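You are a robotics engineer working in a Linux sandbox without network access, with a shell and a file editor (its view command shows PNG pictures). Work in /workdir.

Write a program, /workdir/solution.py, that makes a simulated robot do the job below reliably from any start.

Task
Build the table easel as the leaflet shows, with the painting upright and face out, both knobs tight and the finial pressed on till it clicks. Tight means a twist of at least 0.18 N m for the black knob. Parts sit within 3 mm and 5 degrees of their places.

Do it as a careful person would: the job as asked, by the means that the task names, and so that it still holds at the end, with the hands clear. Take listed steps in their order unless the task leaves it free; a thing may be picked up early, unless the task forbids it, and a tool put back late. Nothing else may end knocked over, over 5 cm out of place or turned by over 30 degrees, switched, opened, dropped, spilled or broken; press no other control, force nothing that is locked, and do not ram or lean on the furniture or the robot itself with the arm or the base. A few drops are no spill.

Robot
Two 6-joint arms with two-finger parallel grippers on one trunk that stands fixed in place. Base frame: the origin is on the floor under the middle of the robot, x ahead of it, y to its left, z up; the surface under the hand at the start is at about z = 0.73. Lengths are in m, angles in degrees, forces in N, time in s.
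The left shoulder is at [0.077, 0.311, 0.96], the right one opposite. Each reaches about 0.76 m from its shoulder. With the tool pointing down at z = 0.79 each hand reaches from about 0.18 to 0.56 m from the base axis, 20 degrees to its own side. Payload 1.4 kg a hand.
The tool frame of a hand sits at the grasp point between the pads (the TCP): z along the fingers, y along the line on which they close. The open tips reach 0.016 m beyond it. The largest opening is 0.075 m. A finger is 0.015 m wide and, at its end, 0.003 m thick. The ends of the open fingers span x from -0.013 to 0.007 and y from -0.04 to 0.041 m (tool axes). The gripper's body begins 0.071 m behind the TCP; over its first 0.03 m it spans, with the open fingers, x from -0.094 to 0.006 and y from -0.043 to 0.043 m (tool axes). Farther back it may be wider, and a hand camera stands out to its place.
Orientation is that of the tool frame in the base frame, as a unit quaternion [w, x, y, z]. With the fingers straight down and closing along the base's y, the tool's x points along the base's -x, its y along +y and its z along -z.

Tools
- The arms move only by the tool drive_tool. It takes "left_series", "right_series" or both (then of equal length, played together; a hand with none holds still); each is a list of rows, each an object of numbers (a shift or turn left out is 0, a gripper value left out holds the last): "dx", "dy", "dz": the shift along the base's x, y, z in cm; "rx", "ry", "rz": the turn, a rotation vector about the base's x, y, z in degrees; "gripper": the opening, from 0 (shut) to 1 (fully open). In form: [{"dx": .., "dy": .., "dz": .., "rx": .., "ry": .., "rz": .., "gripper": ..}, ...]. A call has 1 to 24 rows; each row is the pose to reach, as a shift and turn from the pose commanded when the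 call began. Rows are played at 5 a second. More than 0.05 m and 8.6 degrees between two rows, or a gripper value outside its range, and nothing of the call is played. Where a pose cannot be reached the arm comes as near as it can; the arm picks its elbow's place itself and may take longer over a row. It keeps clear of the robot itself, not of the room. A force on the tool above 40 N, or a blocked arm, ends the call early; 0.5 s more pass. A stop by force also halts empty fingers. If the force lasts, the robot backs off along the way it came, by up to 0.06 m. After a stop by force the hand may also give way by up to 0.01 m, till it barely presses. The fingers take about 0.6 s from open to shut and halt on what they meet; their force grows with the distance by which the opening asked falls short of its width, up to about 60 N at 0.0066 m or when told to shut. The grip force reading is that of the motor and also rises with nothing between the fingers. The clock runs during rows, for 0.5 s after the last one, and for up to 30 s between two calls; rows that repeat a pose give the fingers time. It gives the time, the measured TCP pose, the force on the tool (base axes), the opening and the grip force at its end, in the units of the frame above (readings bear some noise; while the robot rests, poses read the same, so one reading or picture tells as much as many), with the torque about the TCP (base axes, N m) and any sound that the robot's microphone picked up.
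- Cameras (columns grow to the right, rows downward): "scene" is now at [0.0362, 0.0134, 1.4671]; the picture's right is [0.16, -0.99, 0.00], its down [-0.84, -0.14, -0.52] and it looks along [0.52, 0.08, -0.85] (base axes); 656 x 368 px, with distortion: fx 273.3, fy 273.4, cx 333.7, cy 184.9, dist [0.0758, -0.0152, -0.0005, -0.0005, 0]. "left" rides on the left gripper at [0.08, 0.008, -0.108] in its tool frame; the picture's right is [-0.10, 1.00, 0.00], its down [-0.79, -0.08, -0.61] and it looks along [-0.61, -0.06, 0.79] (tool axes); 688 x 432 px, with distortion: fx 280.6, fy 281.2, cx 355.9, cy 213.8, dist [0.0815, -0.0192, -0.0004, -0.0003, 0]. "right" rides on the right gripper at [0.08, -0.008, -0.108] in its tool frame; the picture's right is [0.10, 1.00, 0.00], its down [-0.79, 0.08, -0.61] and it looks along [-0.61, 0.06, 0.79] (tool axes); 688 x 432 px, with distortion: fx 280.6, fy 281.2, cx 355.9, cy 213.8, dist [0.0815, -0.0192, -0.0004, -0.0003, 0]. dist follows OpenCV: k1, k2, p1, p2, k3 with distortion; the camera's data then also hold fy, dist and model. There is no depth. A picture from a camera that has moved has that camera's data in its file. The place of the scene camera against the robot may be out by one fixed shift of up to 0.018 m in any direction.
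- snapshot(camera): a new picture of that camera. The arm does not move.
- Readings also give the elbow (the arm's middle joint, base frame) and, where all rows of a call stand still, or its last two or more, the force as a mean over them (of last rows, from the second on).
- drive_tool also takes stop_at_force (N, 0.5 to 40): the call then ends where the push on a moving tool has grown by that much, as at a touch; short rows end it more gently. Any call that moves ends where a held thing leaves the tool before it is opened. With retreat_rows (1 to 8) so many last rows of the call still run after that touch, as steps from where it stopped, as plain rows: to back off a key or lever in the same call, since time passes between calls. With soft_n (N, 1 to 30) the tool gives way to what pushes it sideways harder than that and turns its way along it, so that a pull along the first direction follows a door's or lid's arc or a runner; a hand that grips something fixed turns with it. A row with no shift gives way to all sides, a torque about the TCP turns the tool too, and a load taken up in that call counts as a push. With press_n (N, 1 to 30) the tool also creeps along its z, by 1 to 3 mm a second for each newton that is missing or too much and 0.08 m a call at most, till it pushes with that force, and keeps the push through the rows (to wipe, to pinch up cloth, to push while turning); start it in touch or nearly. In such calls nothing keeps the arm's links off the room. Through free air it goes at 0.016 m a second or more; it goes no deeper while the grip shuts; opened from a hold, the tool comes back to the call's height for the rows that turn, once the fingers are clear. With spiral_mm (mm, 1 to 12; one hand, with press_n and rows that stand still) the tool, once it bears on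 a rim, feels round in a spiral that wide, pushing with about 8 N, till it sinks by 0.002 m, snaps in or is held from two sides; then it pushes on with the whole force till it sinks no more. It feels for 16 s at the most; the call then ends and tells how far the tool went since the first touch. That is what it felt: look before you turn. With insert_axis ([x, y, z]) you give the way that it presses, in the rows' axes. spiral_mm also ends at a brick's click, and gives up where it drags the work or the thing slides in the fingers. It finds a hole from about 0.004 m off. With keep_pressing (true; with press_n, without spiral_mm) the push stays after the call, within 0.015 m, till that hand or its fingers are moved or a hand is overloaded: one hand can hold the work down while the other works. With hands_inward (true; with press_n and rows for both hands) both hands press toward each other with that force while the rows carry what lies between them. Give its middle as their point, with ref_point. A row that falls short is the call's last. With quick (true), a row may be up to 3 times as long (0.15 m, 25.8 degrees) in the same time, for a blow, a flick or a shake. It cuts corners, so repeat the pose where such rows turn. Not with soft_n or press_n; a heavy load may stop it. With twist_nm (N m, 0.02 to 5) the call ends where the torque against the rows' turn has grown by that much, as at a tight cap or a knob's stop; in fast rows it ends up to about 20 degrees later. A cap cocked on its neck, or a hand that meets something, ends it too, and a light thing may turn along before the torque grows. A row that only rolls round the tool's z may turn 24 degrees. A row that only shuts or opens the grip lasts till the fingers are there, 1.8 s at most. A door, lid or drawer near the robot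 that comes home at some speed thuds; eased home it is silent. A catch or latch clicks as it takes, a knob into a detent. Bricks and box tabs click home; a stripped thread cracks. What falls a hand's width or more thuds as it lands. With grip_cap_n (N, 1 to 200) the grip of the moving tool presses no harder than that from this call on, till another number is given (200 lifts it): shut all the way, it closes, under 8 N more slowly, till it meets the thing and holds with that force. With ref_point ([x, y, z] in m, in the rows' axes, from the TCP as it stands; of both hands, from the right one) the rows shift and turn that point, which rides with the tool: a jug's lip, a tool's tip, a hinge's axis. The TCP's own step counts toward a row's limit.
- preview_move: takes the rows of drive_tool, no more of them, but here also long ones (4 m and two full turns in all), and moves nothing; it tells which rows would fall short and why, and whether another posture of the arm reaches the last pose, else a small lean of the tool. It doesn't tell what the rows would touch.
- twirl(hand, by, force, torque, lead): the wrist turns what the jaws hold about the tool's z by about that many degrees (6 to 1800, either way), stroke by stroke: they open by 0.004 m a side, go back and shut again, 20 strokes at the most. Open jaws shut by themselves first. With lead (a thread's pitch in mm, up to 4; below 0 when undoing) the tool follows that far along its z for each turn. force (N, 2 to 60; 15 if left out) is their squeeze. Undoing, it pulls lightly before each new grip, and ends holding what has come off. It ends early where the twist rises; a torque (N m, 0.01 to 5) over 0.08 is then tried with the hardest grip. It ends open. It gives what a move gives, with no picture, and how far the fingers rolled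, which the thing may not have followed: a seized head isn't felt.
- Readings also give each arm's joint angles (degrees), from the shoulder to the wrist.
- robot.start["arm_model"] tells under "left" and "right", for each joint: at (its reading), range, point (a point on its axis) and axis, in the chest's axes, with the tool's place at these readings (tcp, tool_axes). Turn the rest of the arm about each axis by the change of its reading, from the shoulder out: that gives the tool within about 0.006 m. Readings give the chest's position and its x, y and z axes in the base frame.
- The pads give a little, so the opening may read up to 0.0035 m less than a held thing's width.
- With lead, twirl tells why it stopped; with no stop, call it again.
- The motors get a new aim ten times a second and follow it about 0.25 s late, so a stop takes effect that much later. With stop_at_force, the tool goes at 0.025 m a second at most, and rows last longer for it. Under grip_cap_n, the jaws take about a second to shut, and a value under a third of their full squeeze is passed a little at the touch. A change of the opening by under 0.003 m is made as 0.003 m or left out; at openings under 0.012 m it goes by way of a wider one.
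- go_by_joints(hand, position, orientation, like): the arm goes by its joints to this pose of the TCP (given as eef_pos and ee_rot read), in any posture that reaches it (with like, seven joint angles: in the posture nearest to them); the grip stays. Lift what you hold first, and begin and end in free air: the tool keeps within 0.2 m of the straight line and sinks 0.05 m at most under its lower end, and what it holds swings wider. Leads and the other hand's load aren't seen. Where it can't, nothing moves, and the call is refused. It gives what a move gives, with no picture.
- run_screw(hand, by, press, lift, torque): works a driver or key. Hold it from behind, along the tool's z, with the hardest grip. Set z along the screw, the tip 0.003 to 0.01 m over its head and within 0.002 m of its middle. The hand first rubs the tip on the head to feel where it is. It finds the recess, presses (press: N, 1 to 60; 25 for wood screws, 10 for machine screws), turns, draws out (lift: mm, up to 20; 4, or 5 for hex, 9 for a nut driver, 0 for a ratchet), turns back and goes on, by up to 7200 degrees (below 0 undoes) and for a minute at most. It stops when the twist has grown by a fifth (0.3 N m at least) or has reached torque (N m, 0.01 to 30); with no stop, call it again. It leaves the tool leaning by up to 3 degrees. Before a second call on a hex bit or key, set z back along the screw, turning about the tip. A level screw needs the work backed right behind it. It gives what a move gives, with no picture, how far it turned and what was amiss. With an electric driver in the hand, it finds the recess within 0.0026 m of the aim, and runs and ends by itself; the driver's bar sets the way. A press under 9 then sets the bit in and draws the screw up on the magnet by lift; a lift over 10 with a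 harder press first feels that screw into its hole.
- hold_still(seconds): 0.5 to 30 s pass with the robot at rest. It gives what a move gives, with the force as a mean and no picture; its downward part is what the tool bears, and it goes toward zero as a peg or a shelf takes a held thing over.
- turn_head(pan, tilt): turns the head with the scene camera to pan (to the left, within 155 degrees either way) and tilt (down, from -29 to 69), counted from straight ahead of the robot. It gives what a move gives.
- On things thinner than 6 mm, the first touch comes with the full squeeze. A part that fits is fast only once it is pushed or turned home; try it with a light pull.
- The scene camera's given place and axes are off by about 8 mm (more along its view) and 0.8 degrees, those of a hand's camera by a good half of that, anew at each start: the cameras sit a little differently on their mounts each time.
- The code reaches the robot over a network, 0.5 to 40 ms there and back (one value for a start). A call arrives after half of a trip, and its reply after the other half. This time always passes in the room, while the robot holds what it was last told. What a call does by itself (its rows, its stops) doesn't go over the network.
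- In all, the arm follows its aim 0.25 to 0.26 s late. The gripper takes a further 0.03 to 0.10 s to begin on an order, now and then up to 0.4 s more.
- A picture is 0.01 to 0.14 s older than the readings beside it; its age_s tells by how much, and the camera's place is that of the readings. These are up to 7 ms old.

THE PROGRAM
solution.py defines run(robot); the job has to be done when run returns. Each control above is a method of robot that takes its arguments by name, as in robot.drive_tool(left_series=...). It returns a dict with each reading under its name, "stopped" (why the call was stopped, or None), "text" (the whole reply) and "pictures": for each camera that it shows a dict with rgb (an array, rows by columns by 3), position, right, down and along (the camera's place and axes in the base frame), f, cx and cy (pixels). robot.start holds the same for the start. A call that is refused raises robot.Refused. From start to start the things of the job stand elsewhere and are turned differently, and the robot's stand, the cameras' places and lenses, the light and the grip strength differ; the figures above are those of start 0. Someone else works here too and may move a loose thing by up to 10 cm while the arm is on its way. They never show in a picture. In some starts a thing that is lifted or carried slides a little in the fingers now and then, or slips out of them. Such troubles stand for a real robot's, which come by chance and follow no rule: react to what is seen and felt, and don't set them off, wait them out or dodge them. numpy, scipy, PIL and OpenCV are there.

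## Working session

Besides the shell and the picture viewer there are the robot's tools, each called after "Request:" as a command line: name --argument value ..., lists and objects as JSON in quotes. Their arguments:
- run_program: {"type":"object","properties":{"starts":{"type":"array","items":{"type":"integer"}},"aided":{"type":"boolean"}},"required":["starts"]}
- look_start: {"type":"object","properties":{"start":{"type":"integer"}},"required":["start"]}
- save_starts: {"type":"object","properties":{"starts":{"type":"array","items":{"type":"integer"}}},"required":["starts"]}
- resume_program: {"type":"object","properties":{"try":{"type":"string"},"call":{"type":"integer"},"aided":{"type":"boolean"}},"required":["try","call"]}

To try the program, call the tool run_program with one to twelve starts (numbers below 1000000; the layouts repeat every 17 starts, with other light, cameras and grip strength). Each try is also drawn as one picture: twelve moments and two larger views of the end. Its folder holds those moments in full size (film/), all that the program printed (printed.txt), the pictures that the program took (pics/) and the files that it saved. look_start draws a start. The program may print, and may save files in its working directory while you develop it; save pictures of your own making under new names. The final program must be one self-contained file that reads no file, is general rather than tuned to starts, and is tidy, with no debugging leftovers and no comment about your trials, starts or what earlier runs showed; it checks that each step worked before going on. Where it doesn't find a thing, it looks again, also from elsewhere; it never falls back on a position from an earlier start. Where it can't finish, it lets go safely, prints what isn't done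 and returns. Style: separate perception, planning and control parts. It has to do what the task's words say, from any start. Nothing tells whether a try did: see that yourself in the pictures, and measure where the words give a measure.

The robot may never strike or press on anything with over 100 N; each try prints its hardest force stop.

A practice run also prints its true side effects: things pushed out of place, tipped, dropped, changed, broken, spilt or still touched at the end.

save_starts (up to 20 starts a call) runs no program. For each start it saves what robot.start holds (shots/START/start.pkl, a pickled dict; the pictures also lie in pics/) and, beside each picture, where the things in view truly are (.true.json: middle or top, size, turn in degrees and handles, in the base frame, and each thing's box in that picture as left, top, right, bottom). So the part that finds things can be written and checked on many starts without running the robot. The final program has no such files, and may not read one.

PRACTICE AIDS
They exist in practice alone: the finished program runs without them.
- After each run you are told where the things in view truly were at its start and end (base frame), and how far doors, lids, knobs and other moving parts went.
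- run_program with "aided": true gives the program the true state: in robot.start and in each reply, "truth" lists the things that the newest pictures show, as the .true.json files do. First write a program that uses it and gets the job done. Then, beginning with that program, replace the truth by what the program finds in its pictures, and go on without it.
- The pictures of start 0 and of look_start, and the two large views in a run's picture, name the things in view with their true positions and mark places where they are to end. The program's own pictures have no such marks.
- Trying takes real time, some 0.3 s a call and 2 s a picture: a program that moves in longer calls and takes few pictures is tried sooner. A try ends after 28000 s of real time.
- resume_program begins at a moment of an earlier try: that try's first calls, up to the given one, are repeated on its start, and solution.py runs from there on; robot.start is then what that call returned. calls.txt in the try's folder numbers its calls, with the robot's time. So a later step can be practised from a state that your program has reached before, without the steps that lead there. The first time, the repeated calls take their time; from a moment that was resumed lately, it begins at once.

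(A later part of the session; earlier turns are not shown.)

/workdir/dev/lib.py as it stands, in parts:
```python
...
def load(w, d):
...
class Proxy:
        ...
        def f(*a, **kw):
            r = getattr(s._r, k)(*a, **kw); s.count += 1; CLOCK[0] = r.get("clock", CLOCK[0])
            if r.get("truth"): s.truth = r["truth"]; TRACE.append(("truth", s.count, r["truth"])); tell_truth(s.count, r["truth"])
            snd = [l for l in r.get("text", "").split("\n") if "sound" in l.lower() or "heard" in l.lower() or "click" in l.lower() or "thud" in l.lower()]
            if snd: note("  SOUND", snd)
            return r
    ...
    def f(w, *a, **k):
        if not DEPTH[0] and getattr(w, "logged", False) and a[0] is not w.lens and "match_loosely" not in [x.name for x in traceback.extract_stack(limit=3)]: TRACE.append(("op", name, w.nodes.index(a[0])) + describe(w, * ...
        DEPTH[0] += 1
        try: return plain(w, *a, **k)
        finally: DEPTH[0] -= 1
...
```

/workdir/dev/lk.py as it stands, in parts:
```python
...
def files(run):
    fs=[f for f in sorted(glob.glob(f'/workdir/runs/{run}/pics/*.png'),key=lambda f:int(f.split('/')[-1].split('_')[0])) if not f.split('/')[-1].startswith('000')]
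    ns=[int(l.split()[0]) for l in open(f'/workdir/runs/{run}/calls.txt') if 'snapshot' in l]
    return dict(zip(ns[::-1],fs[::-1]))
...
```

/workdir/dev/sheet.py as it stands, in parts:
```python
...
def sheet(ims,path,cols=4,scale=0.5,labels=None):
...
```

```bash
cd /workdir/runs/043_start102; ls pics | grep png | tr '\n' ' '; echo; sed -n 73,260p calls.txt | awk '{printf "%s:%s%s ", $1,$2,substr($4,1,1)}'; cat /workdir/dev/lk.py; cat pics/$(ls pics | grep json | sed -n 30p)
```

```text
000_left.png 000_right.png 000_scene.png 005_scene.png 007_left.png 010_left.png 014_left.png 016_left.png 019_left.png 024_right.png 027_right.png 029_right.png 032_right.png 034_right.png 039_left.png 043_left.png 050_left.png 053_left.png 059_left.png 061_left.png 067_left.png 068_scene.png 071_left.png 075_left.png 077_left.png 086_left.png 091_left.png 094_right.png 098_right.png 101_right.png 104_left.png 105_right.png 108_left.png 109_right.png 110_scene.png 112_left.png 114_left.png 119_left.png 121_left.png 127_left.png 132_left.png 133_right.png 135_right.png 138_left.png 139_right.png 141_left.png 142_right.png 145_left.png 146_right.png 149_left.png 150_right.png 151_scene.png 155_left.png 158_left.png 163_left.png 168_left.png 170_right.png 173_left.png 174_right.png 176_left.png 177_right.png 180_left.png 181_right.png 185_left.png 186_right.png 189_left.png 190_right.png 192_left.png 193_right.png 195_left.png 196_right.png 200_left.png 201_right.png 202_scene.png 207_left.png 209_left.png 215_left.png 219_left.png 222_right.png 224_right.png 226_right.png 229_left.png 231_left.png 234_right.png 236_right.png 238_left.png 239_right.png 242_right.png 245_right.png 249_right.png 251_right.png 256_scene.png 259_left.png 262_right.png 263_scene.png 265_left.png 267_right.png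 268_scene.png 271_left.png 273_right.png 274_scene.png 277_left.png 279_right.png 280_scene.png 282_left.png 284_right.png 285_scene.png 288_left.png 290_right.png 291_scene.png 294_left.png 299_left.png 305_right.png 307_right.png 312_right.png 314_right.png 317_left.png 319_left.png 326_left.png 330_left.png 332_right.png 337_scene.png 340_left.png 342_right.png 346_scene.png 350_left.png 354_scene.png 357_left.png 359_right.png 363_scene.png 367_left.png 371_left.png 376_left.png 
73:170.7d 74:173.6d 75:173.6s 76:178.3d 77:182.4d 78:182.4s 79:184.4d 80:186.3d 81:186.3s 82:188.5d 83:188.5s 84:188.8s 85:191.1d 86:193.4d 87:193.4s 88:193.6s 89:193.8s 90:198.1d 91:198.1s 92:201.0d 93:201.0s 94:205.3d 95:208.7d 96:213.5d 97:213.5s 98:215.5d 99:215.5s 100:217.4d 101:219.1d 102:220.1d 103:222.2d 104:222.2s 105:225.7d 106:228.6d 107:230.5d 108:230.5s 109:230.7s 110:235.8d 111:235.8s 112:237.9d 113:240.0d 114:240.0s 115:240.3s 116:242.2d 117:242.2s 118:242.4s 119:244.5d 120:244.5s 121:244.8s 122:246.4d 123:248.7d 124:248.7s 125:248.9s 126:249.1s 127:254.0d 128:259.2d 129:260.5d 130:260.5s 131:262.5d 132:262.5s 133:264.4d 134:265.9d 135:266.9d 136:269.0d 137:269.0s 138:272.9d 139:276.4d 140:278.3d 141:278.3s 142:282.9d 143:282.9s 144:284.8d 145:286.7d 146:286.7s 147:286.9s 148:289.1d 149:289.1s 150:289.2s 151:291.6d 152:291.6s 153:291.8s 154:293.9d 155:295.7d 156:297.6d 157:297.6s 158:297.8s 159:299.9d 160:301.6d 161:301.6s 162:301.9s 163:304.2d 164:304.2s 165:304.4s 166:306.6d 167:306.6s 168:306.9s 169:308.9d 170:311.2d 171:311.2s 172:311.4s 173:311.6s 174:316.3d 175:317.2d 176:321.5d 177:325.4d 178:325.4s 179:327.4d 180:327.4s 181:329.3d 182:331.0d 183:331.9d 184:334.1d 185:334.1s 186:338.9d 187:343.0d 188:344.9d 189:344.9s 190:349.6d 191:349.6s 192:352.8d 193:352.8s 194:356.7d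 195:356.7s 196:358.8d 197:360.7d 198:360.8s 199:363.2d 200:363.2s 201:369.1d 202:369.1s 203:373.7d 204:373.7s 205:376.0d 206:376.0s 207:376.5s 208:381.6d 209:385.9d 210:385.9s 211:391.8d 212:391.8s 213:398.3d 214:399.0g 215:401.1d 216:401.1s 217:404.7d 218:404.7s 219:409.4d 220:412.7d 221:417.2d 222:417.3s 223:423.3d 224:426.4d 225:426.4s 226:427.9d 227:432.4d 228:432.4s 229:432.7s 230:438.4d 231:438.4s 232:441.8d 233:441.8s 234:441.9s 235:448.4d 236:452.4d 237:452.4s 238:457.5d 239:457.5s 240:457.7s 241:462.7d 242:465.8d 243:465.8s 244:468.9d 245:468.9s 246:469.2s 247:472.8d 248:472.8s 249:475.4d 250:475.4s 251:475.6s 252:482.2d 253:485.6d 254:485.6s 255:490.8d 256:490.8s 257:491.0s 258:496.3d 259:499.8d 260:499.8s from tools import *
import sys
def looks(run):
    tr=pickle.load(open(f'/workdir/runs/{run}/trace.pkl','rb'));return {t[4]:t for t in tr if t[0]=='look'}
def files(run):
    fs=[f for f in sorted(glob.glob(f'/workdir/runs/{run}/pics/*.png'),key=lambda f:int(f.split('/')[-1].split('_')[0])) if not f.split('/')[-1].startswith('000')]
    ns=[int(l.split()[0]) for l in open(f'/workdir/runs/{run}/calls.txt') if 'snapshot' in l]
    return dict(zip(ns[::-1],fs[::-1]))
def load_picture(f):
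    d=json.load(open(f[:-4]+'.json'));d['rgb']=cv2.imread(f)[:,:,::-1].copy();return Picture(d)
def view_of(run,L,n):
    t=L[n];w=load(World(),t[2]);h=w.hands[t[1]];f=files(run)[n];assert t[1] in f
    return View(w,load_picture(f),h.camera),[w.things[i] for i in t[3]]
if __name__=='__main__':
    run=sys.argv[1];L=looks(run);ims=[];ns=list(map(int,sys.argv[2:]))
    for n in ns:
        v,wanted=view_of(run,L,n);w=v.world
        near=[t for t in w.things if t.known and np.linalg.norm(t.middle-v.pose[:3,3])<0.4+t.shape.radius]
        f=v.check(near);ims.append(draw(v,near,marks=f))
    sheet(ims,'/tmp/lk.png',2,1.0,ns)
{"position": [0.3976, -0.0912, 0.9228], "right": [-0.33, -0.7705, -0.5455], "down": [-0.9147, 0.1183, 0.3863], "along": [-0.233, 0.6264, -0.7438], "f": 280.6, "cx": 355.9, "cy": 213.8, "fy": 281.2, "dist": [0.0815, -0.0192, -0.0004, -0.0003, 0], "model": "radial", "age_s": 0.024}
```

```bash
cd /workdir/dev; cat src/m_fitting.py | sed -n 1,260p
```

```text
# ======================================================================
# Control, part 4: fitting a held part into its place
# ======================================================================

HOVER = 6 * MM
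# The pegs slope, and creep backward while the uprights are worked on. So they are set a little forward.
PEG_LEAD = 0.6 * MM


class Fitting:
    """One step of the leaflet, from the moment at which a hand holds the part the right way."""

    tap = 0.0

    def __init__(self, handling, step, thing, hand=None):
        self.handling, self.world, self.rig, self.planner = handling, handling.world, handling.rig, handling.planner
        self.step, self.thing, self.hand = step, thing, hand or thing.holder
        self.watcher = self.world.other(self.hand)
        self.base = self.world.one("base")
        self.hosts = [self.world.at(host) for host in step.hosts]
        self.marks, self.seen, self.open_grasp, self.aside = step.tips, set(), None, np.eye(4)

    @property
    def grasp(self):
        """The tool's pose in the part's axes, also while the fingers are open round it."""
        return inverse(self.thing.local) if self.thing.holder else self.open_grasp

    def part_at(self, height):
        """Where the part belongs at that height over its place, as its hosts now stand."""
        poses = np.array([host.pose @ inverse(host.place.place) @ self.step.lifted(height) for host in self.hosts])
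        if len(poses) == 1:
            return poses[0]
        ends = transform_each(poses, self.step.tips)
        return frame(poses[:, :3, 2].sum(0), ends[1] - ends[0], ends.mean(0)) @ shift(*-self.step.tips.mean(0))

    def tool_at(self, height, spin=0.0):
        return self.aside @ self.part_at(height) @ turn_z(spin) @ self.grasp

    @property
    def out(self):
        return unit(self.part_at(1.0)[:3, 3] - self.part_at(0.0)[:3, 3])

    @property
    def tip_heights(self):
        return (apply(self.thing.pose, self.step.tips) - apply(self.part_at(0), self.step.tips)) @ self.out

    @property
    def height(self):
        return self.tip_heights.max()

    @property
    def offsets(self):
        """How far each mark on the part is beside its way."""
        off = apply(self.thing.pose, self.marks) - apply(self.part_at(self.height), self.marks)
        return off - np.outer(off @ self.out, self.out)

    def report(self, tag):  # DEV
        R = self.world.at(STEPS[0]).pose[:3, :3] @ EASEL[:3, :3]  # DEV
        note("  %s height %.1f off" % (tag, self.height * 1e3), (self.offsets @ R * 1e3).round(1).tolist(), "rot", (R.T @ self.thing.pose[:3, :3] @ step_between(self.part_at(0), self.thing.pose)[3:] / DEG).round(1), "sd %.2f" % (self.doubt_measure()(self.world.cov) * 1e3), "F", self.rig.reply[self.hand.name + "_wrist_force"], "base", (self.base.pose[:2, 3] * 1e3).round(), round(heading(self.base.pose) / DEG))  # DEV

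    def doubt_measure(self):
        """A function that tells from a covariance how well the marks are known against the hosts."""
        slopes = np.concatenate([
            self.world.slope(self.thing, host, frame(self.out, (0.6, 0.7, 0.4), mark))[:3] * [[1], [1], [0.5]]
            for host, mark in zip(itertools.cycle(self.hosts), apply(self.thing.pose, self.marks))])
        return lambda covariance: math.sqrt(np.trace(slopes @ covariance @ slopes.T) / len(self.marks))

    def doubt_share(self, hand):
        """The share of the doubt that a good picture would leave, taken from where a hand is."""
        doubt = self.doubt_measure()
        return doubt(View(self.world, hand.lens, hand.camera).promise([self.thing] + self.hosts)) / doubt(self.world.cov)

    def glance(self):
        """Looks with each camera that can tell something from where it is."""
        for hand in (self.hand, self.watcher):
            if self.doubt_share(hand) < 0.85:
                self.seen |= self.handling.look(hand, [self.thing] + self.hosts)
        self.report("seen")  # DEV

    def sweep(self):
        """Some poses that the working hand goes through."""
        heights = np.linspace(0, self.step.travel + STAND_OFF, 2 + int(self.step.travel / 0.05))
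        return [self.tool_at(0) @ shift(z=-BACK_OFF)] + [self.tool_at(height) for height in heights]

    def inspect(self, enough):
        """Takes the other hand round till its pictures show the part well enough against its hosts.

        A place whose picture has told much less than it promised is not tried again.
        """
        nodes, doubt, shunned = [self.thing] + self.hosts, self.doubt_measure(), []
        for _ in range(3):
            if doubt(self.world.cov) < enough:
                break
            if self.doubt_share(self.watcher) < 0.55:
                shunned.append(self.watcher.camera.pose[:3, 3])
            postures = [] if self.grasp is None else self.hand.frames_for(np.array(self.sweep()))
            sweep = [pair for frames in postures if np.all(np.isfinite(frames)) for pair in arm_shapes(frames, self.hand.opening)]
            marks = apply(self.thing.pose, self.marks)
            space = self.planner.space(arm=self.hand, more=sweep)
            posture, left = self.planner.best_outlook(self.watcher, nodes, [marks.mean(0), *marks], doubt, space, shunned)
            note("  outlook %.2f -> %.2f" % (doubt(self.world.cov) * 1e3, left * 1e3))  # DEV
            if left > doubt(self.world.cov) or posture is self.watcher.q:
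                break
            with contextlib.suppress(Stopped):
                self.handling.go(self.watcher, posture)
            self.seen |= self.handling.look(self.watcher, nodes)
            self.report("seen")  # DEV

    def push_of(self, force):
        """The force and torque at the tool that push the part along its way."""
        along = -self.hand.pose[:3, :3].T @ self.out * force
        return np.r_[along, np.cross(apply(inverse(self.grasp), self.step.tips).mean(0), along)]

    def move(self, height, speed=0.025, force=0.0, free=False):
        """Leads the part along its way. A slanted wrist gives way to one side under a push, unless it is told the force."""
        astray = not free and np.linalg.norm(self.offsets, axis=1).max() > 1.5 * MM and self.height < self.step.travel
        self.rig.line(self.hand, self.tool_at(height), speed, [self.tool_at(self.height + 0.5 * MM)] * int(astray),
                      push=self.push_of(force), free=free)
        self.report("move to %.1f:" % (height * 1e3))  # DEV

    def review(self, enough=math.inf):
        """Looks again after a touch: the part may sit otherwise in the fingers, and the base may have shifted."""
        self.handling.shake(self.hand, 0.45, 0.7)
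        self.world.loosen(self.base, on_a_level(self.base.pose, 0.3, 0.2))
        self.glance()
        self.inspect(enough)

    def approach(self):
        travel = self.step.travel
        self.handling.make_room(self.hand, self.sweep())
        self.handling.go(self.hand, self.hand.joints_to_reach(self.tool_at(travel + STAND_OFF)))
        if self.step.kind.name == "painting":
            self.handling.examine(self.thing)
        self.move(travel + 2 * HOVER, free=True)
        self.glance()
        self.inspect(0.45 * MM)
        if self.seen.isdisjoint(self.hosts):
            raise Missing(self.base)
        if self.thing not in self.seen:
            raise Missing(self.thing)

    def hover(self, with_care):
        """Brings the part just over its entry; with care, it is also looked at there."""
        self.move(self.step.travel + HOVER, free=True)
        if with_care:
            self.review(0.6 * MM)
        if np.linalg.norm(self.offsets - self.aside[:3, 3], axis=1).max() > (1.5 if with_care else 2.5) * MM:
            self.move(self.step.travel + 0.6 * HOVER, free=True)

    def enter(self, depth):
        """Taps till the part goes in; the later taps feel round in a spiral."""
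        travel = self.step.travel
        for count in range(10):
            across = (frame(self.out, (0.6, 0.7, 0.4)) @ turn_z(count * 137 * DEG))[:3, 0]
            self.aside = shift(*across * np.clip(0.3 * (count - 1), 0, 1) * MM)
            self.hover(count >= 2)
            for deeper in (0, 5 * MM, 10 * MM):
                self.move(travel - depth - deeper, force=self.tap)
                self.review()
                if self.height < travel - 0.6 * depth:
                    self.aside = np.eye(4)
                    return
                self.inspect(0.6 * MM)
                if self.height > travel - 0.8 * MM or np.abs(self.offsets).max() > 2.5 * MM:
                    break
            self.move(travel + 2 * HOVER, free=True)
            if count >= 3:
                self.review(0.45 * MM)
        raise Setback(f"the {self.step.name} does not go in")

    def work_in(self, force):
        """Rocks a part that binds about its tips, pushing it on a little; then eases off."""
        start = self.height
        pivot = frame(self.step.out, (0.6, 0.7, 0.4), apply(self.step.lifted(0), self.step.tips).mean(0))
        pivot = inverse(self.step.lifted(0)) @ pivot
        lean = min(2.5 * DEG, 2.5 * MM / np.linalg.norm(self.grasp[:3, 3] - pivot[:3, 3]))
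        tools = [self.part_at(start - 3 * MM * t) @ pivot @ turn(lean * math.sin(math.pi * t) * (X * math.cos(a) + Y * math.sin(a)))
                 @ inverse(pivot) @ self.grasp for t, a in zip(np.linspace(0, 1, 20), np.arange(20) * 50 * DEG)]
        self.rig.follow(self.hand, self.hand.joints_to_reach(np.array(tools)), self.push_of(force), free=False)
        self.report("worked %d" % force)  # DEV
        self.move(self.height)

    def slide_home(self):
        self.move(-2 * MM, 0.05)
        for force in (3, 5, 5, 8, 8, 12, 12, 16, 16, 0):
            self.review(1.0 * MM)
            if self.tip_heights.min() < (1.2 if force < 8 else 1.8) * MM and self.height < 4 * MM:
                return
            before = self.height
            self.work_in(force)
            if before - self.height > 2 * MM and self.height > 3 * MM:
                self.move(-2 * MM, 0.03)
        raise Setback(f"the {self.step.name} does not go home")

    def placed_at(self, height):
        """The pose in which the part would rest at that height."""
        return self.part_at(height) @ inverse(self.step.lifted(0)) @ self.step.place

    def leave_at(self, height, covariance):
        """From now on the part counts as a piece of the easel."""
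        self.world.put(self.thing, self.placed_at(height), covariance, self.base, self.base)
        self.thing.place = self.step

    def let_go(self, height=0.0):
        """Opens the hand, and makes sure that the part stays."""
        self.leave_at(height, spread(1.5, 0.7))
        self.open_grasp = None
        self.handling.open_and_withdraw(self.hand, self.thing.width)
        self.seen = self.handling.look(self.hand, [self.thing]) | self.handling.look(self.watcher, [self.thing])
        self.inspect(1.0 * MM)
        note("  placed", six(step_between(self.base.pose @ EASEL @ self.step.place, self.thing.pose)), self.world.misplacement(self.step) * 1e3)  # DEV
        if self.thing not in self.seen and self.is_gone(max(height, 0.3 * self.step.travel)):
            raise Missing(self.thing)

    def is_gone(self, highest):
        """Looks for a part anywhere from its place up to some height; tells whether that way is in view, and empty."""
        heights = np.r_[np.arange(0, highest + 5 * MM, 6 * MM), (-6 * MM, -12 * MM) * (self.step.kind.name == "peg")]
        doubt = spread_at(self.thing.pose, frame(self.out, (0.6, 0.7, 0.4), self.thing.middle), spread((1, 1, 3), 1.5))
        in_view = False
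        for hand in (self.hand, self.watcher):
            view = View(self.world, self.rig.picture(hand.name), hand.camera)
            view.check([thing for thing in self.world.things if thing.root is self.base and thing is not self.thing])
            merits = view.merits_at(self.thing, [inverse(self.thing.pose) @ self.placed_at(height) for height in heights], doubt)
            note("  on its way", merits.round(2))  # DEV
            if merits.max() > 0.62:
                self.leave_at(heights[merits.argmax()], doubt)
                view.match([self.thing])
                self.seen.add(self.thing)
                return False
            in_view |= merits[0] > 0
        return in_view

    def break_off(self, setback):
        """After a setback, a part that is well in is left there, and one that is not is drawn clear."""
        if not self.thing.holder or np.abs(self.offsets).max() > 8 * MM or self.height > self.step.travel + STAND_OFF:
            return
        easel_lost = isinstance(setback, Missing) and setback.thing is self.base
        if isinstance(setback, Slipped) or self.height < self.step.travel - 5 * MM and not easel_lost:
            self.let_go(max(self.height, 0.0))
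            raise Setback(str(setback))
        self.rig.line(self.hand, shift(*self.out * (self.step.travel + STAND_OFF - self.height)) @ self.hand.pose, 0.03, free=False)

    def put_in(self):
        self.approach()
        self.enter(min(7 * MM, self.step.travel))

    def finish(self):
        self.slide_home()
        self.let_go()

    def run(self, is_in=False):
        self.handling.attempt = self.hand, self.tool_at(0)
        try:
            if not is_in:
                self.put_in()
            self.finish()
        except Setback as setback:
            self.break_off(setback)
            raise
```

```bash
cd /workdir/dev; cat > raw.py <<'EOF'
from lk import *
run=sys.argv[1];ns=list(map(int,sys.argv[2:]));F=files(run)
ims=[cv2.resize(cv2.imread(F[n])[:,:,::-1],(688,432)).copy() for n in ns]
print([F[n].split('/')[-1] for n in ns])
sheet(ims,'/tmp/lk.png',3 if len(ns)>4 else 2,0.8 if len(ns)>4 else 1.0,ns)
EOF
python raw.py 043_start102 178 180 185 189 191 193 195 198 200 202 204 206
```

```text
['207_left.png', '209_left.png', '215_left.png', '219_left.png', '222_right.png', '224_right.png', '226_right.png', '229_left.png', '231_left.png', '234_right.png', '236_right.png', '238_left.png']
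```

View /tmp/lk.png

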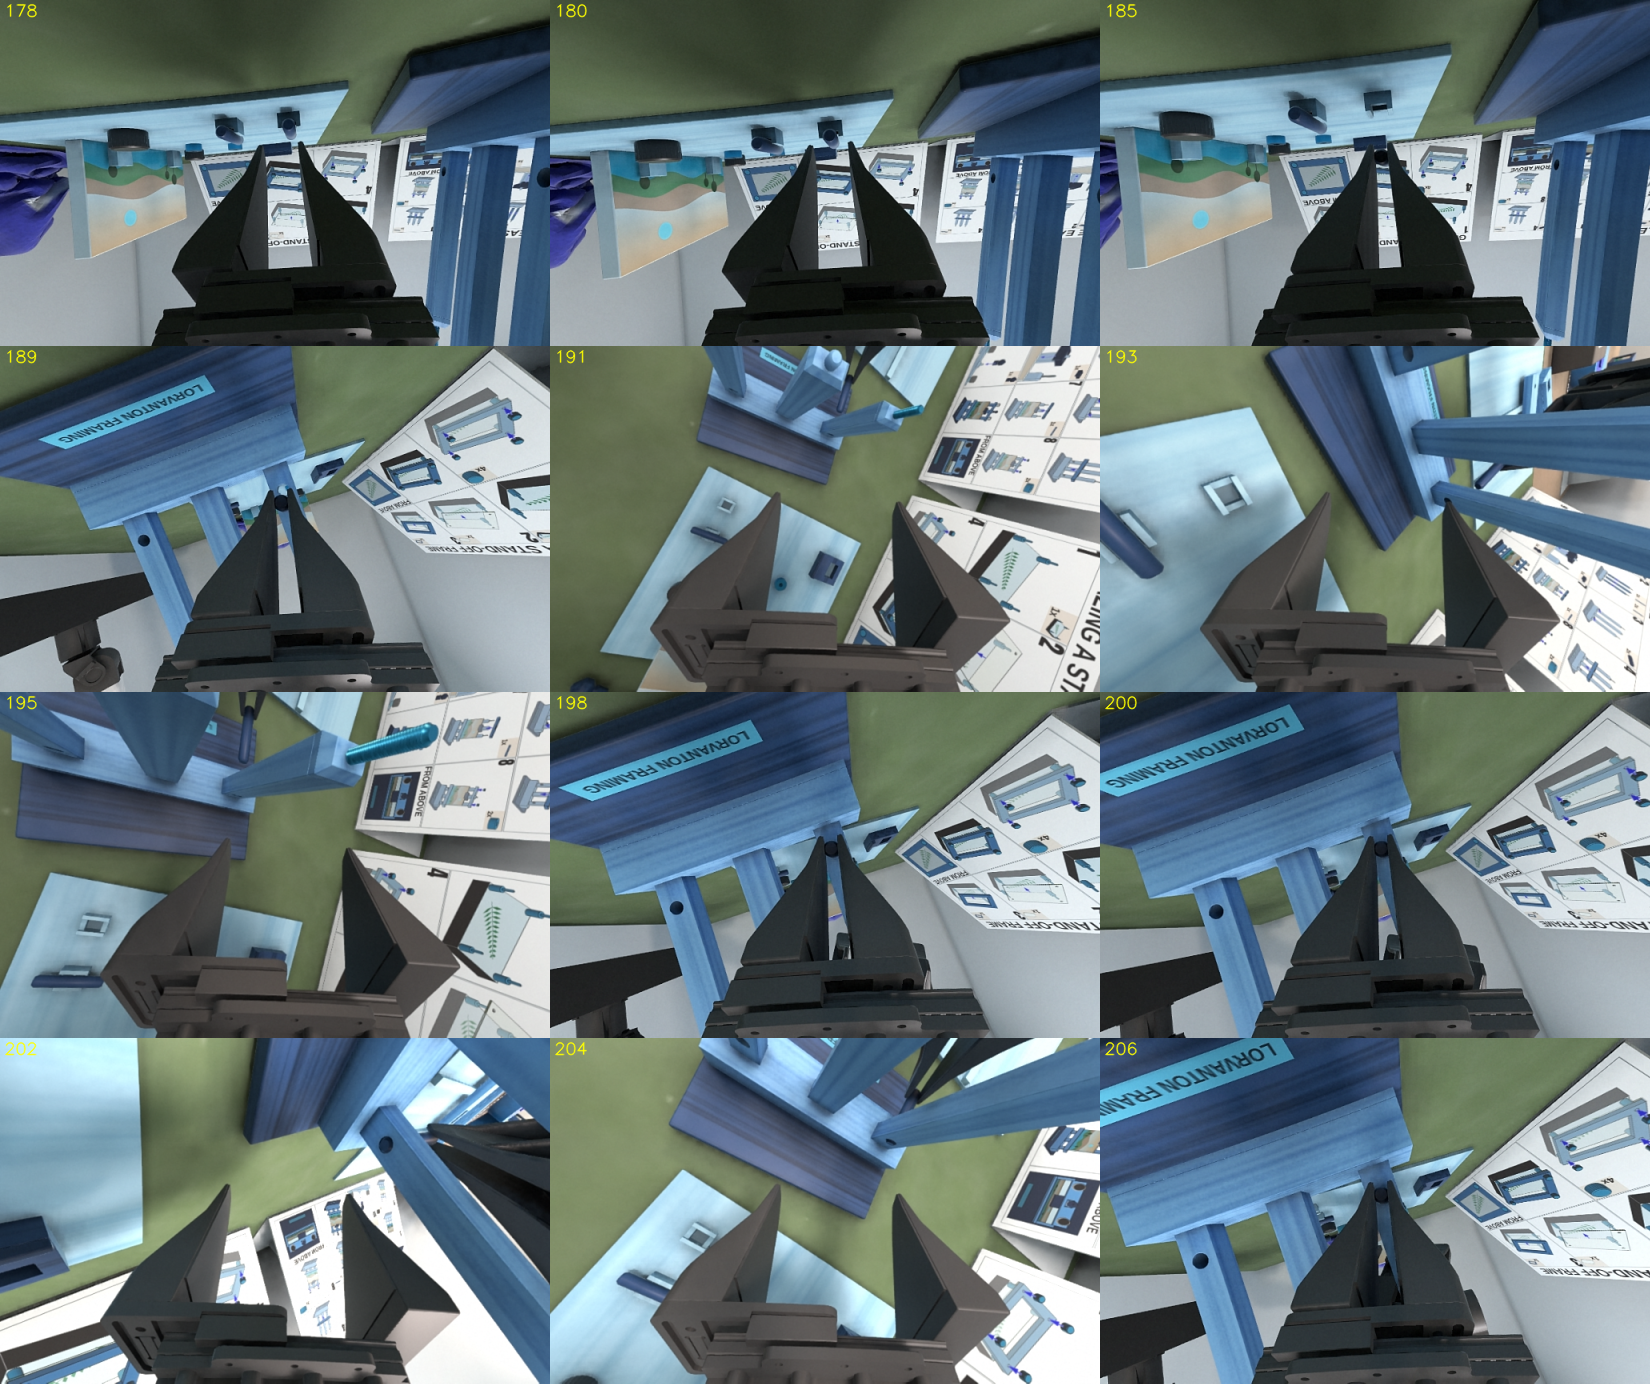

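```bash
cd /workdir/dev; sed -i 's/cv2.imread(F\[n\])\[:,:,::-1\]/cv2.imread(F[n])/' raw.py; python raw.py 043_start102 204 206 207 210 212 216 218 222 225; cd ../runs/043_start102/pics; for f in 236_right 238_left 239_right 242_right 245_right 249_right; do python -c "
import json;d=json.load(open('$f.json'));print('$f',d['position'],d['along'],d['down'])"; done
```

```text
['236_right.png', '238_left.png', '239_right.png', '242_right.png', '245_right.png', '249_right.png', '251_right.png', '256_scene.png', '259_left.png']
236_right [0.4506, -0.0587, 0.9723] [0.3092, 0.1687, -0.9359] [0.554, -0.8319, 0.0332]
238_left [0.4751, 0.2139, 0.8427] [0.1695, -0.969, -0.1797] [-0.2943, -0.2237, 0.9291]
239_right [0.4507, -0.0587, 0.9724] [0.3082, 0.1683, -0.9363] [0.5532, -0.8325, 0.0325]
242_right [0.293, -0.1637, 0.8914] [0.1339, 0.9851, -0.1079] [-0.5671, 0.1655, 0.8069]
245_right [0.293, -0.1635, 0.8915] [0.134, 0.9851, -0.1072] [-0.5678, 0.165, 0.8064]
249_right [0.4432, -0.2357, 0.9226] [-0.0087, 0.9999, -0.0101] [-0.6965, 0.0013, 0.7176]
```

View /tmp/lk.png

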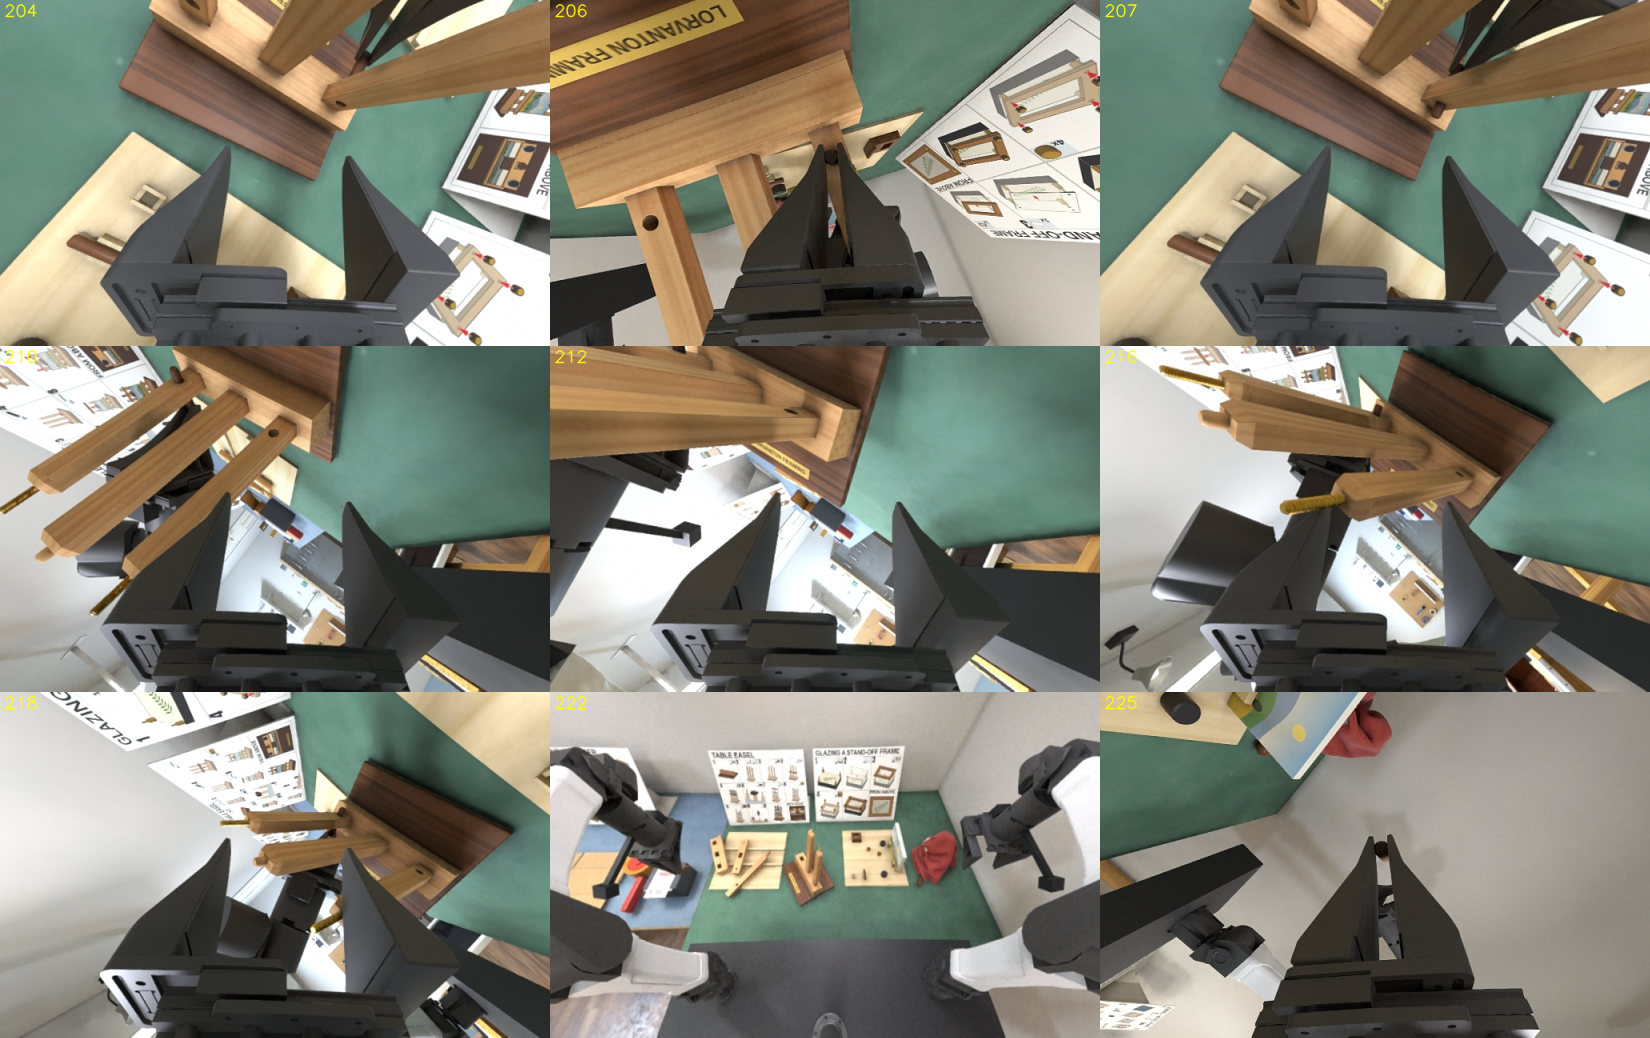

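```bash
cd /workdir/runs/043_start102/pics; ls | sed -n '/^23[0-9]/,/^26[0-9]/p' | tr '\n' ' '; echo; for f in $(ls 23*.json 24*.json 25*.json); do python -c "
import json;d=json.load(open('$f'));print('$f',d['position'],d['along'],d['down'],d['age_s'])"; done; cd /workdir/dev; sed -n '/^class Pegging/,/^class /p' src/m_fitting.py; grep -n "^class \|FITTINGS" src/m_fitting.py
```

```text
231_left.json 231_left.png 234_right.json 234_right.png 236_right.json 236_right.png 238_left.json 238_left.png 239_right.json 239_right.png 242_right.json 242_right.png 245_right.json 245_right.png 249_right.json 249_right.png 251_right.json 251_right.png 256_scene.json 256_scene.png 259_left.json 259_left.png 262_right.json 
231_left.json [0.4736, 0.2255, 0.8454] [0.1642, -0.9687, -0.1857] [-0.2984, -0.2282, 0.9267] 0.048
234_right.json [0.4529, -0.0903, 0.8424] [0.741, 0.6195, -0.2593] [0.5254, -0.2943, 0.7983] 0.024
236_right.json [0.4506, -0.0587, 0.9723] [0.3092, 0.1687, -0.9359] [0.554, -0.8319, 0.0332] 0.024
238_left.json [0.4751, 0.2139, 0.8427] [0.1695, -0.969, -0.1797] [-0.2943, -0.2237, 0.9291] 0.024
239_right.json [0.4507, -0.0587, 0.9724] [0.3082, 0.1683, -0.9363] [0.5532, -0.8325, 0.0325] 0.053
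242_right.json [0.293, -0.1637, 0.8914] [0.1339, 0.9851, -0.1079] [-0.5671, 0.1655, 0.8069] 0.035
245_right.json [0.293, -0.1635, 0.8915] [0.134, 0.9851, -0.1072] [-0.5678, 0.165, 0.8064] 0.044
249_right.json [0.4432, -0.2357, 0.9226] [-0.0087, 0.9999, -0.0101] [-0.6965, 0.0013, 0.7176] 0.027
251_right.json [0.5002, -0.297, 0.9201] [0.1419, 0.9872, 0.0738] [-0.71, 0.0495, 0.7025] 0.043
256_scene.json [0.0379, 0.0001, 1.4677] [0.5289, 0.0008, -0.8487] [-0.8487, -0.0012, -0.5289] 0.029
259_left.json [0.6042, -0.0148, 0.966] [-0.4326, -0.8855, 0.1698] [-0.5411, 0.4056, 0.7366] 0.02
class Pegging(Fitting):
    """A peg has no stop, so it is slid to its depth by eye. If it binds or the hand lacks room, it is left part way in."""

    tap = 0.5

    def __init__(self, *arguments):
        super().__init__(*arguments)
        self.marks = np.r_[self.step.tips, -0.7 * self.step.tips]

    @property
    def deepest(self):
        """How far in the hand can take the peg without touching the easel, for the peg may have pivoted between the pads."""
        heights = PEG_LEAD + np.arange(18) * MM
        easel = Space([(thing.shape, thing.pose) for thing in self.world.things if thing.place])
        balls = place_balls(np.array([self.tool_at(height) for height in heights]), hand_balls(self.thing.width))
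        return heights[np.argmax(easel.clearance(balls) > 0.5 * MM)]

    def slide_home(self):
        stalls = 0
        for _ in range(10):
            before = self.height
            way = np.clip(self.deepest - before, -10 * MM, 4 * MM)
            self.move(before + way, 0.015, force=-np.clip(way / (6 * MM), -1.0, 1.0))
            self.review(0.8 * MM)
            if abs(self.height - self.deepest) < 0.9 * MM:
                return
            stalls = stalls + 1 if (self.height - before) / way < 0.35 else 0
            if stalls >= 2 and self.height < self.step.travel - 12 * MM:
                break
        if self.height > self.step.travel - 12 * MM:
            raise Setback(f"the {self.step.name} binds")
        self.move(self.height + 2 * MM, 0.015)

    def finish(self):
        self.slide_home()
        self.let_go(self.height)


def way_home(world, step):
    """The shift, in its own axes, that would bring a step's part to where it is wanted."""
    return -world.misplacement(step) - Z * PEG_LEAD * (step.kind.name == "peg")


class Nudging(Fitting):
10:class Fitting:
262:class Pegging(Fitting):
305:class Nudging(Fitting):
360:class Pressing(Fitting):
391:class Turning(Fitting):
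423:class Threading(Turning):
448:class Tightening(Turning):
539:FITTINGS = {"peg": Pegging, "knob": Threading, "finial": Pressing}
```

```bash
cd /workdir/dev; cat src/k_rig.py | grep -v "# DEV"
```

```text
# ======================================================================
# Control, part 1: moving the soft arms, and keeping the belief up to date
# ======================================================================

FRICTION = np.array([0.3, 0.3, 0.45, 0.75, 0.75, 0.78]) * DEG
FRICTION_PER_NM = np.array([0, 0.125, 0.11, 0.3, 0.8, 0]) * DEG
DROOP = np.array([-0.05, 0.2, -0.3, 0.1, 0, -0.1]) * DEG
ROWS_PER_CALL = 24
ROW_SHIFT, ROW_TURN = 0.047, 8.2 * DEG


def eased(rows):
    """Fractions of a way that takes that many rows at full speed, with a soft start and stop."""
    k = np.arange(max(2, math.ceil(rows + 2.1)))
    speed = np.minimum(np.minimum(k + 0.6, k[::-1] + 0.4), 2.5)
    return np.cumsum(speed) / speed.sum()


def rows_between(tools, shift_per_row, turn_per_row):
    """How many rows each step along a series of poses takes."""
    steps = inverse(tools[:-1]) @ tools[1:]
    return np.maximum(np.linalg.norm(steps[:, :3, 3], axis=1) / shift_per_row,
                      Rotation.from_matrix(steps[:, :3, :3]).magnitude() / turn_per_row)


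def directions(start, postures):
    """For each posture of a series, which way (-1 to 1) each joint is going."""
    way, ways = np.zeros(6), []
    for step in np.diff(np.r_[[start], postures], axis=0):
        way = np.clip(way + step / (0.15 * DEG), -1, 1)
        ways.append(way)
    return np.array(ways)


class Rig:
    """Sends the robot's calls. Each command leads its joint by the friction, which is learnt on the way."""

    def __init__(self, robot, world):
        self.robot, self.world = robot, world
        self.trim = {hand: np.zeros((2, 6)) for hand in world.hands.values()}
        self.clicks = 0
        self.take_in(robot.start)
        for name, hand in world.hands.items():
            hand.lens = Lens(robot.start["pictures"][name])
        self.aim = {hand: hand.q for hand in world.hands.values()}
        self.adrift = set()

    def take_in(self, reply):
        for name, hand in self.world.hands.items():
            q = joints_for(name, from_quaternion(reply[f"{name}_ee_rot"], reply[f"{name}_eef_pos"]))
            moved = np.zeros(6) if hand.q is None else q - hand.q
            self.world.arm_moved(hand, q, np.clip(hand.came_from + moved / (0.12 * DEG), -1, 1))
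            hand.opening = reply[f"{name}_grip_width"]
        self.reply = reply
        self.clicks += bool(re.search("heard.*(snap|click)", reply["text"]))

    def lead(self, hand, postures, ways):
        torques = gravity_torques(hand.name, postures, hand.load)
        sag = (torques - gravity_torques(hand.name, postures)) / STIFFNESS
        up, down = self.trim[hand]
        return ways * (FRICTION + FRICTION_PER_NM * np.abs(torques) + (up - down) / 2) + DROOP + (up + down) / 2 - sag

    def send(self, hand, aims, opening=None, **options):
        """Plays a series of joint commands, in as many rows and calls as it takes."""
        aims = np.r_[[self.aim[hand]], np.clip(aims, JOINT_LOW + 0.1 * DEG, JOINT_HIGH - 0.1 * DEG)]
        counts = rows_between(tool_at(hand.name, aims), ROW_SHIFT, ROW_TURN).astype(int) + 1
        aims = np.concatenate([np.linspace(a, b, n + 1)[1:] for a, b, n in zip(aims, aims[1:], counts)])
        for part in np.array_split(aims, math.ceil(len(aims) / ROWS_PER_CALL)):
            start, tools = tool_at(hand.name, self.aim[hand]), tool_at(hand.name, part)
            turns = Rotation.from_matrix(tools[:, :3, :3] @ start[:3, :3].T).as_rotvec(degrees=True)
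            rows = [dict(zip(("dx", "dy", "dz", "rx", "ry", "rz"), row))
                    for row in np.c_[(tools[:, :3, 3] - start[:3, 3]) * 100, turns].tolist()]
            if opening is not None:
                rows[0]["gripper"] = float(np.clip(opening / FULL_OPENING, 0, 1))
            self.aim[hand] = part[-1]
            self.play(hand, rows, **options)

    def play(self, hand, rows, **options):
        try:
            self.take_in(self.robot.drive_tool(**{f"{hand.name}_series": rows}, **options))
            stop, short = self.reply["stopped"], re.search("out of reach.*", self.reply["text"])
        except self.robot.Refused as refusal:
            stop, short = str(refusal), None
        for arm in self.aim:
            if stop or (short and arm is hand):
                self.resync(arm)
        held = self.world.held_by(hand)
        if held and "left the tool" in (stop or ""):
            raise Slipped(held)
        if stop or (short and len(rows) > 1):
            raise Stopped(f"the {hand.name} arm was stopped: {stop or short[0]}")

    def follow(self, hand, postures, push=None, free=True, **options):
        """Goes through the postures; `push` is a force and a torque (tool axes) to bear on something meanwhile."""
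        if not np.all(np.isfinite(postures)):
            raise Setback(f"the {hand.name} arm cannot reach that far")
        if hand in self.adrift:
            self.resync(hand)
        play, start = hand.local[3], hand.q
        ways = directions(start + hand.came_from * play, postures)
        came_from = np.where(np.abs(ways) > 0.9, ways, hand.came_from)
        postures = postures - came_from * play
        postures, ways = np.r_[[start], postures, postures[-1:]], np.r_[0.7 * ways[1:2], ways, ways[-1:]]
        aims = postures + self.lead(hand, postures, ways)
        if push is not None:
            aims += np.outer(np.minimum(np.arange(len(aims)) / 3, 1), jacobian(hand.name, postures[-1]).T @ push / STIFFNESS)
        try:
            self.send(hand, aims, **options)
            if free and rows_between(tool_at(hand.name, np.array([postures[-1], hand.q])), 14 * MM, 3.5 * DEG)[0] > 1:
                self.resync(hand)
                raise Stopped(f"the {hand.name} arm did not get where it was sent")
        except Stopped:
            if free:
                passed = np.linalg.norm((postures - hand.q) * JOINT_REACH, axis=1).argmin()
                self.follow(hand, postures[passed::-1][:5], free=False)
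            raise
        moved = (np.abs(hand.q - start) > 0.25 * DEG) & (np.abs(ways[-1]) > 0.9)
        hand.came_from = np.where(moved, ways[-1], hand.came_from)
        miss = postures[-1] - hand.q
        if free:
            lesson = 0.35 * np.clip(miss, -0.7 * DEG, 0.7 * DEG) * np.array([ways[-1] > 0.9, ways[-1] < -0.9])
            self.trim[hand] = np.clip(self.trim[hand] + lesson, -0.8 * DEG, 0.8 * DEG)

    def travel(self, hand, path):
        """Goes straight from posture to posture."""
        postures = []
        for a, b in zip(np.r_[[hand.q], path], path):
            fine = np.linspace(a, b, 21)
            needed = np.maximum(rows_between(tool_at(hand.name, fine), 0.04, 7 * DEG), np.abs(b - a).max() / (180 * DEG))
            rows = np.r_[0, np.cumsum(needed)]
            postures += [a + t * (b - a) for t in np.interp(eased(rows[-1]) * rows[-1], rows, np.linspace(0, 1, 21))]
        self.follow(hand, np.array(postures))

    def line(self, hand, goal, speed=0.05, via=(), **options):
        """Takes the tool straight to a pose, maybe by way of others."""
        corners, tools = [hand.pose, *via, goal], []
        for a, b, rows in zip(corners, corners[1:], rows_between(np.array(corners), speed / 5, 4 * DEG)):
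            tools += [blend(a, b, t) for t in eased(rows)]
        self.follow(hand, hand.joints_to_reach(np.array(tools)), **options)

    def resync(self, hand):
        """Makes the present pose the commanded one, which is not known after a call that ended early."""
        T = tool_at(hand.name, hand.q)
        x, y, z, w = Rotation.from_matrix(T[:3, :3]).as_quat()
        self.aim[hand] = hand.q
        try:
            self.take_in(self.robot.go_by_joints(hand=hand.name, position=T[:3, 3].tolist(), orientation=[w, x, y, z],
                                                 like=list(self.reply[f"{hand.name}_joint angles"])))
            self.adrift.discard(hand)
        except self.robot.Refused:
            self.adrift.add(hand)

    def grip(self, hand, opening):
        self.send(hand, [self.aim[hand]], opening)

    def picture(self, name):
        return Picture(self.robot.snapshot(camera=name)["pictures"][name])

    def turn_head(self, pan, tilt):
        self.take_in(self.robot.turn_head(pan=pan, tilt=tilt))
```

```bash
cd /workdir/dev; python raw.py 043_start102 210 212 216 218
```

```text
['242_right.png', '245_right.png', '249_right.png', '251_right.png']
```

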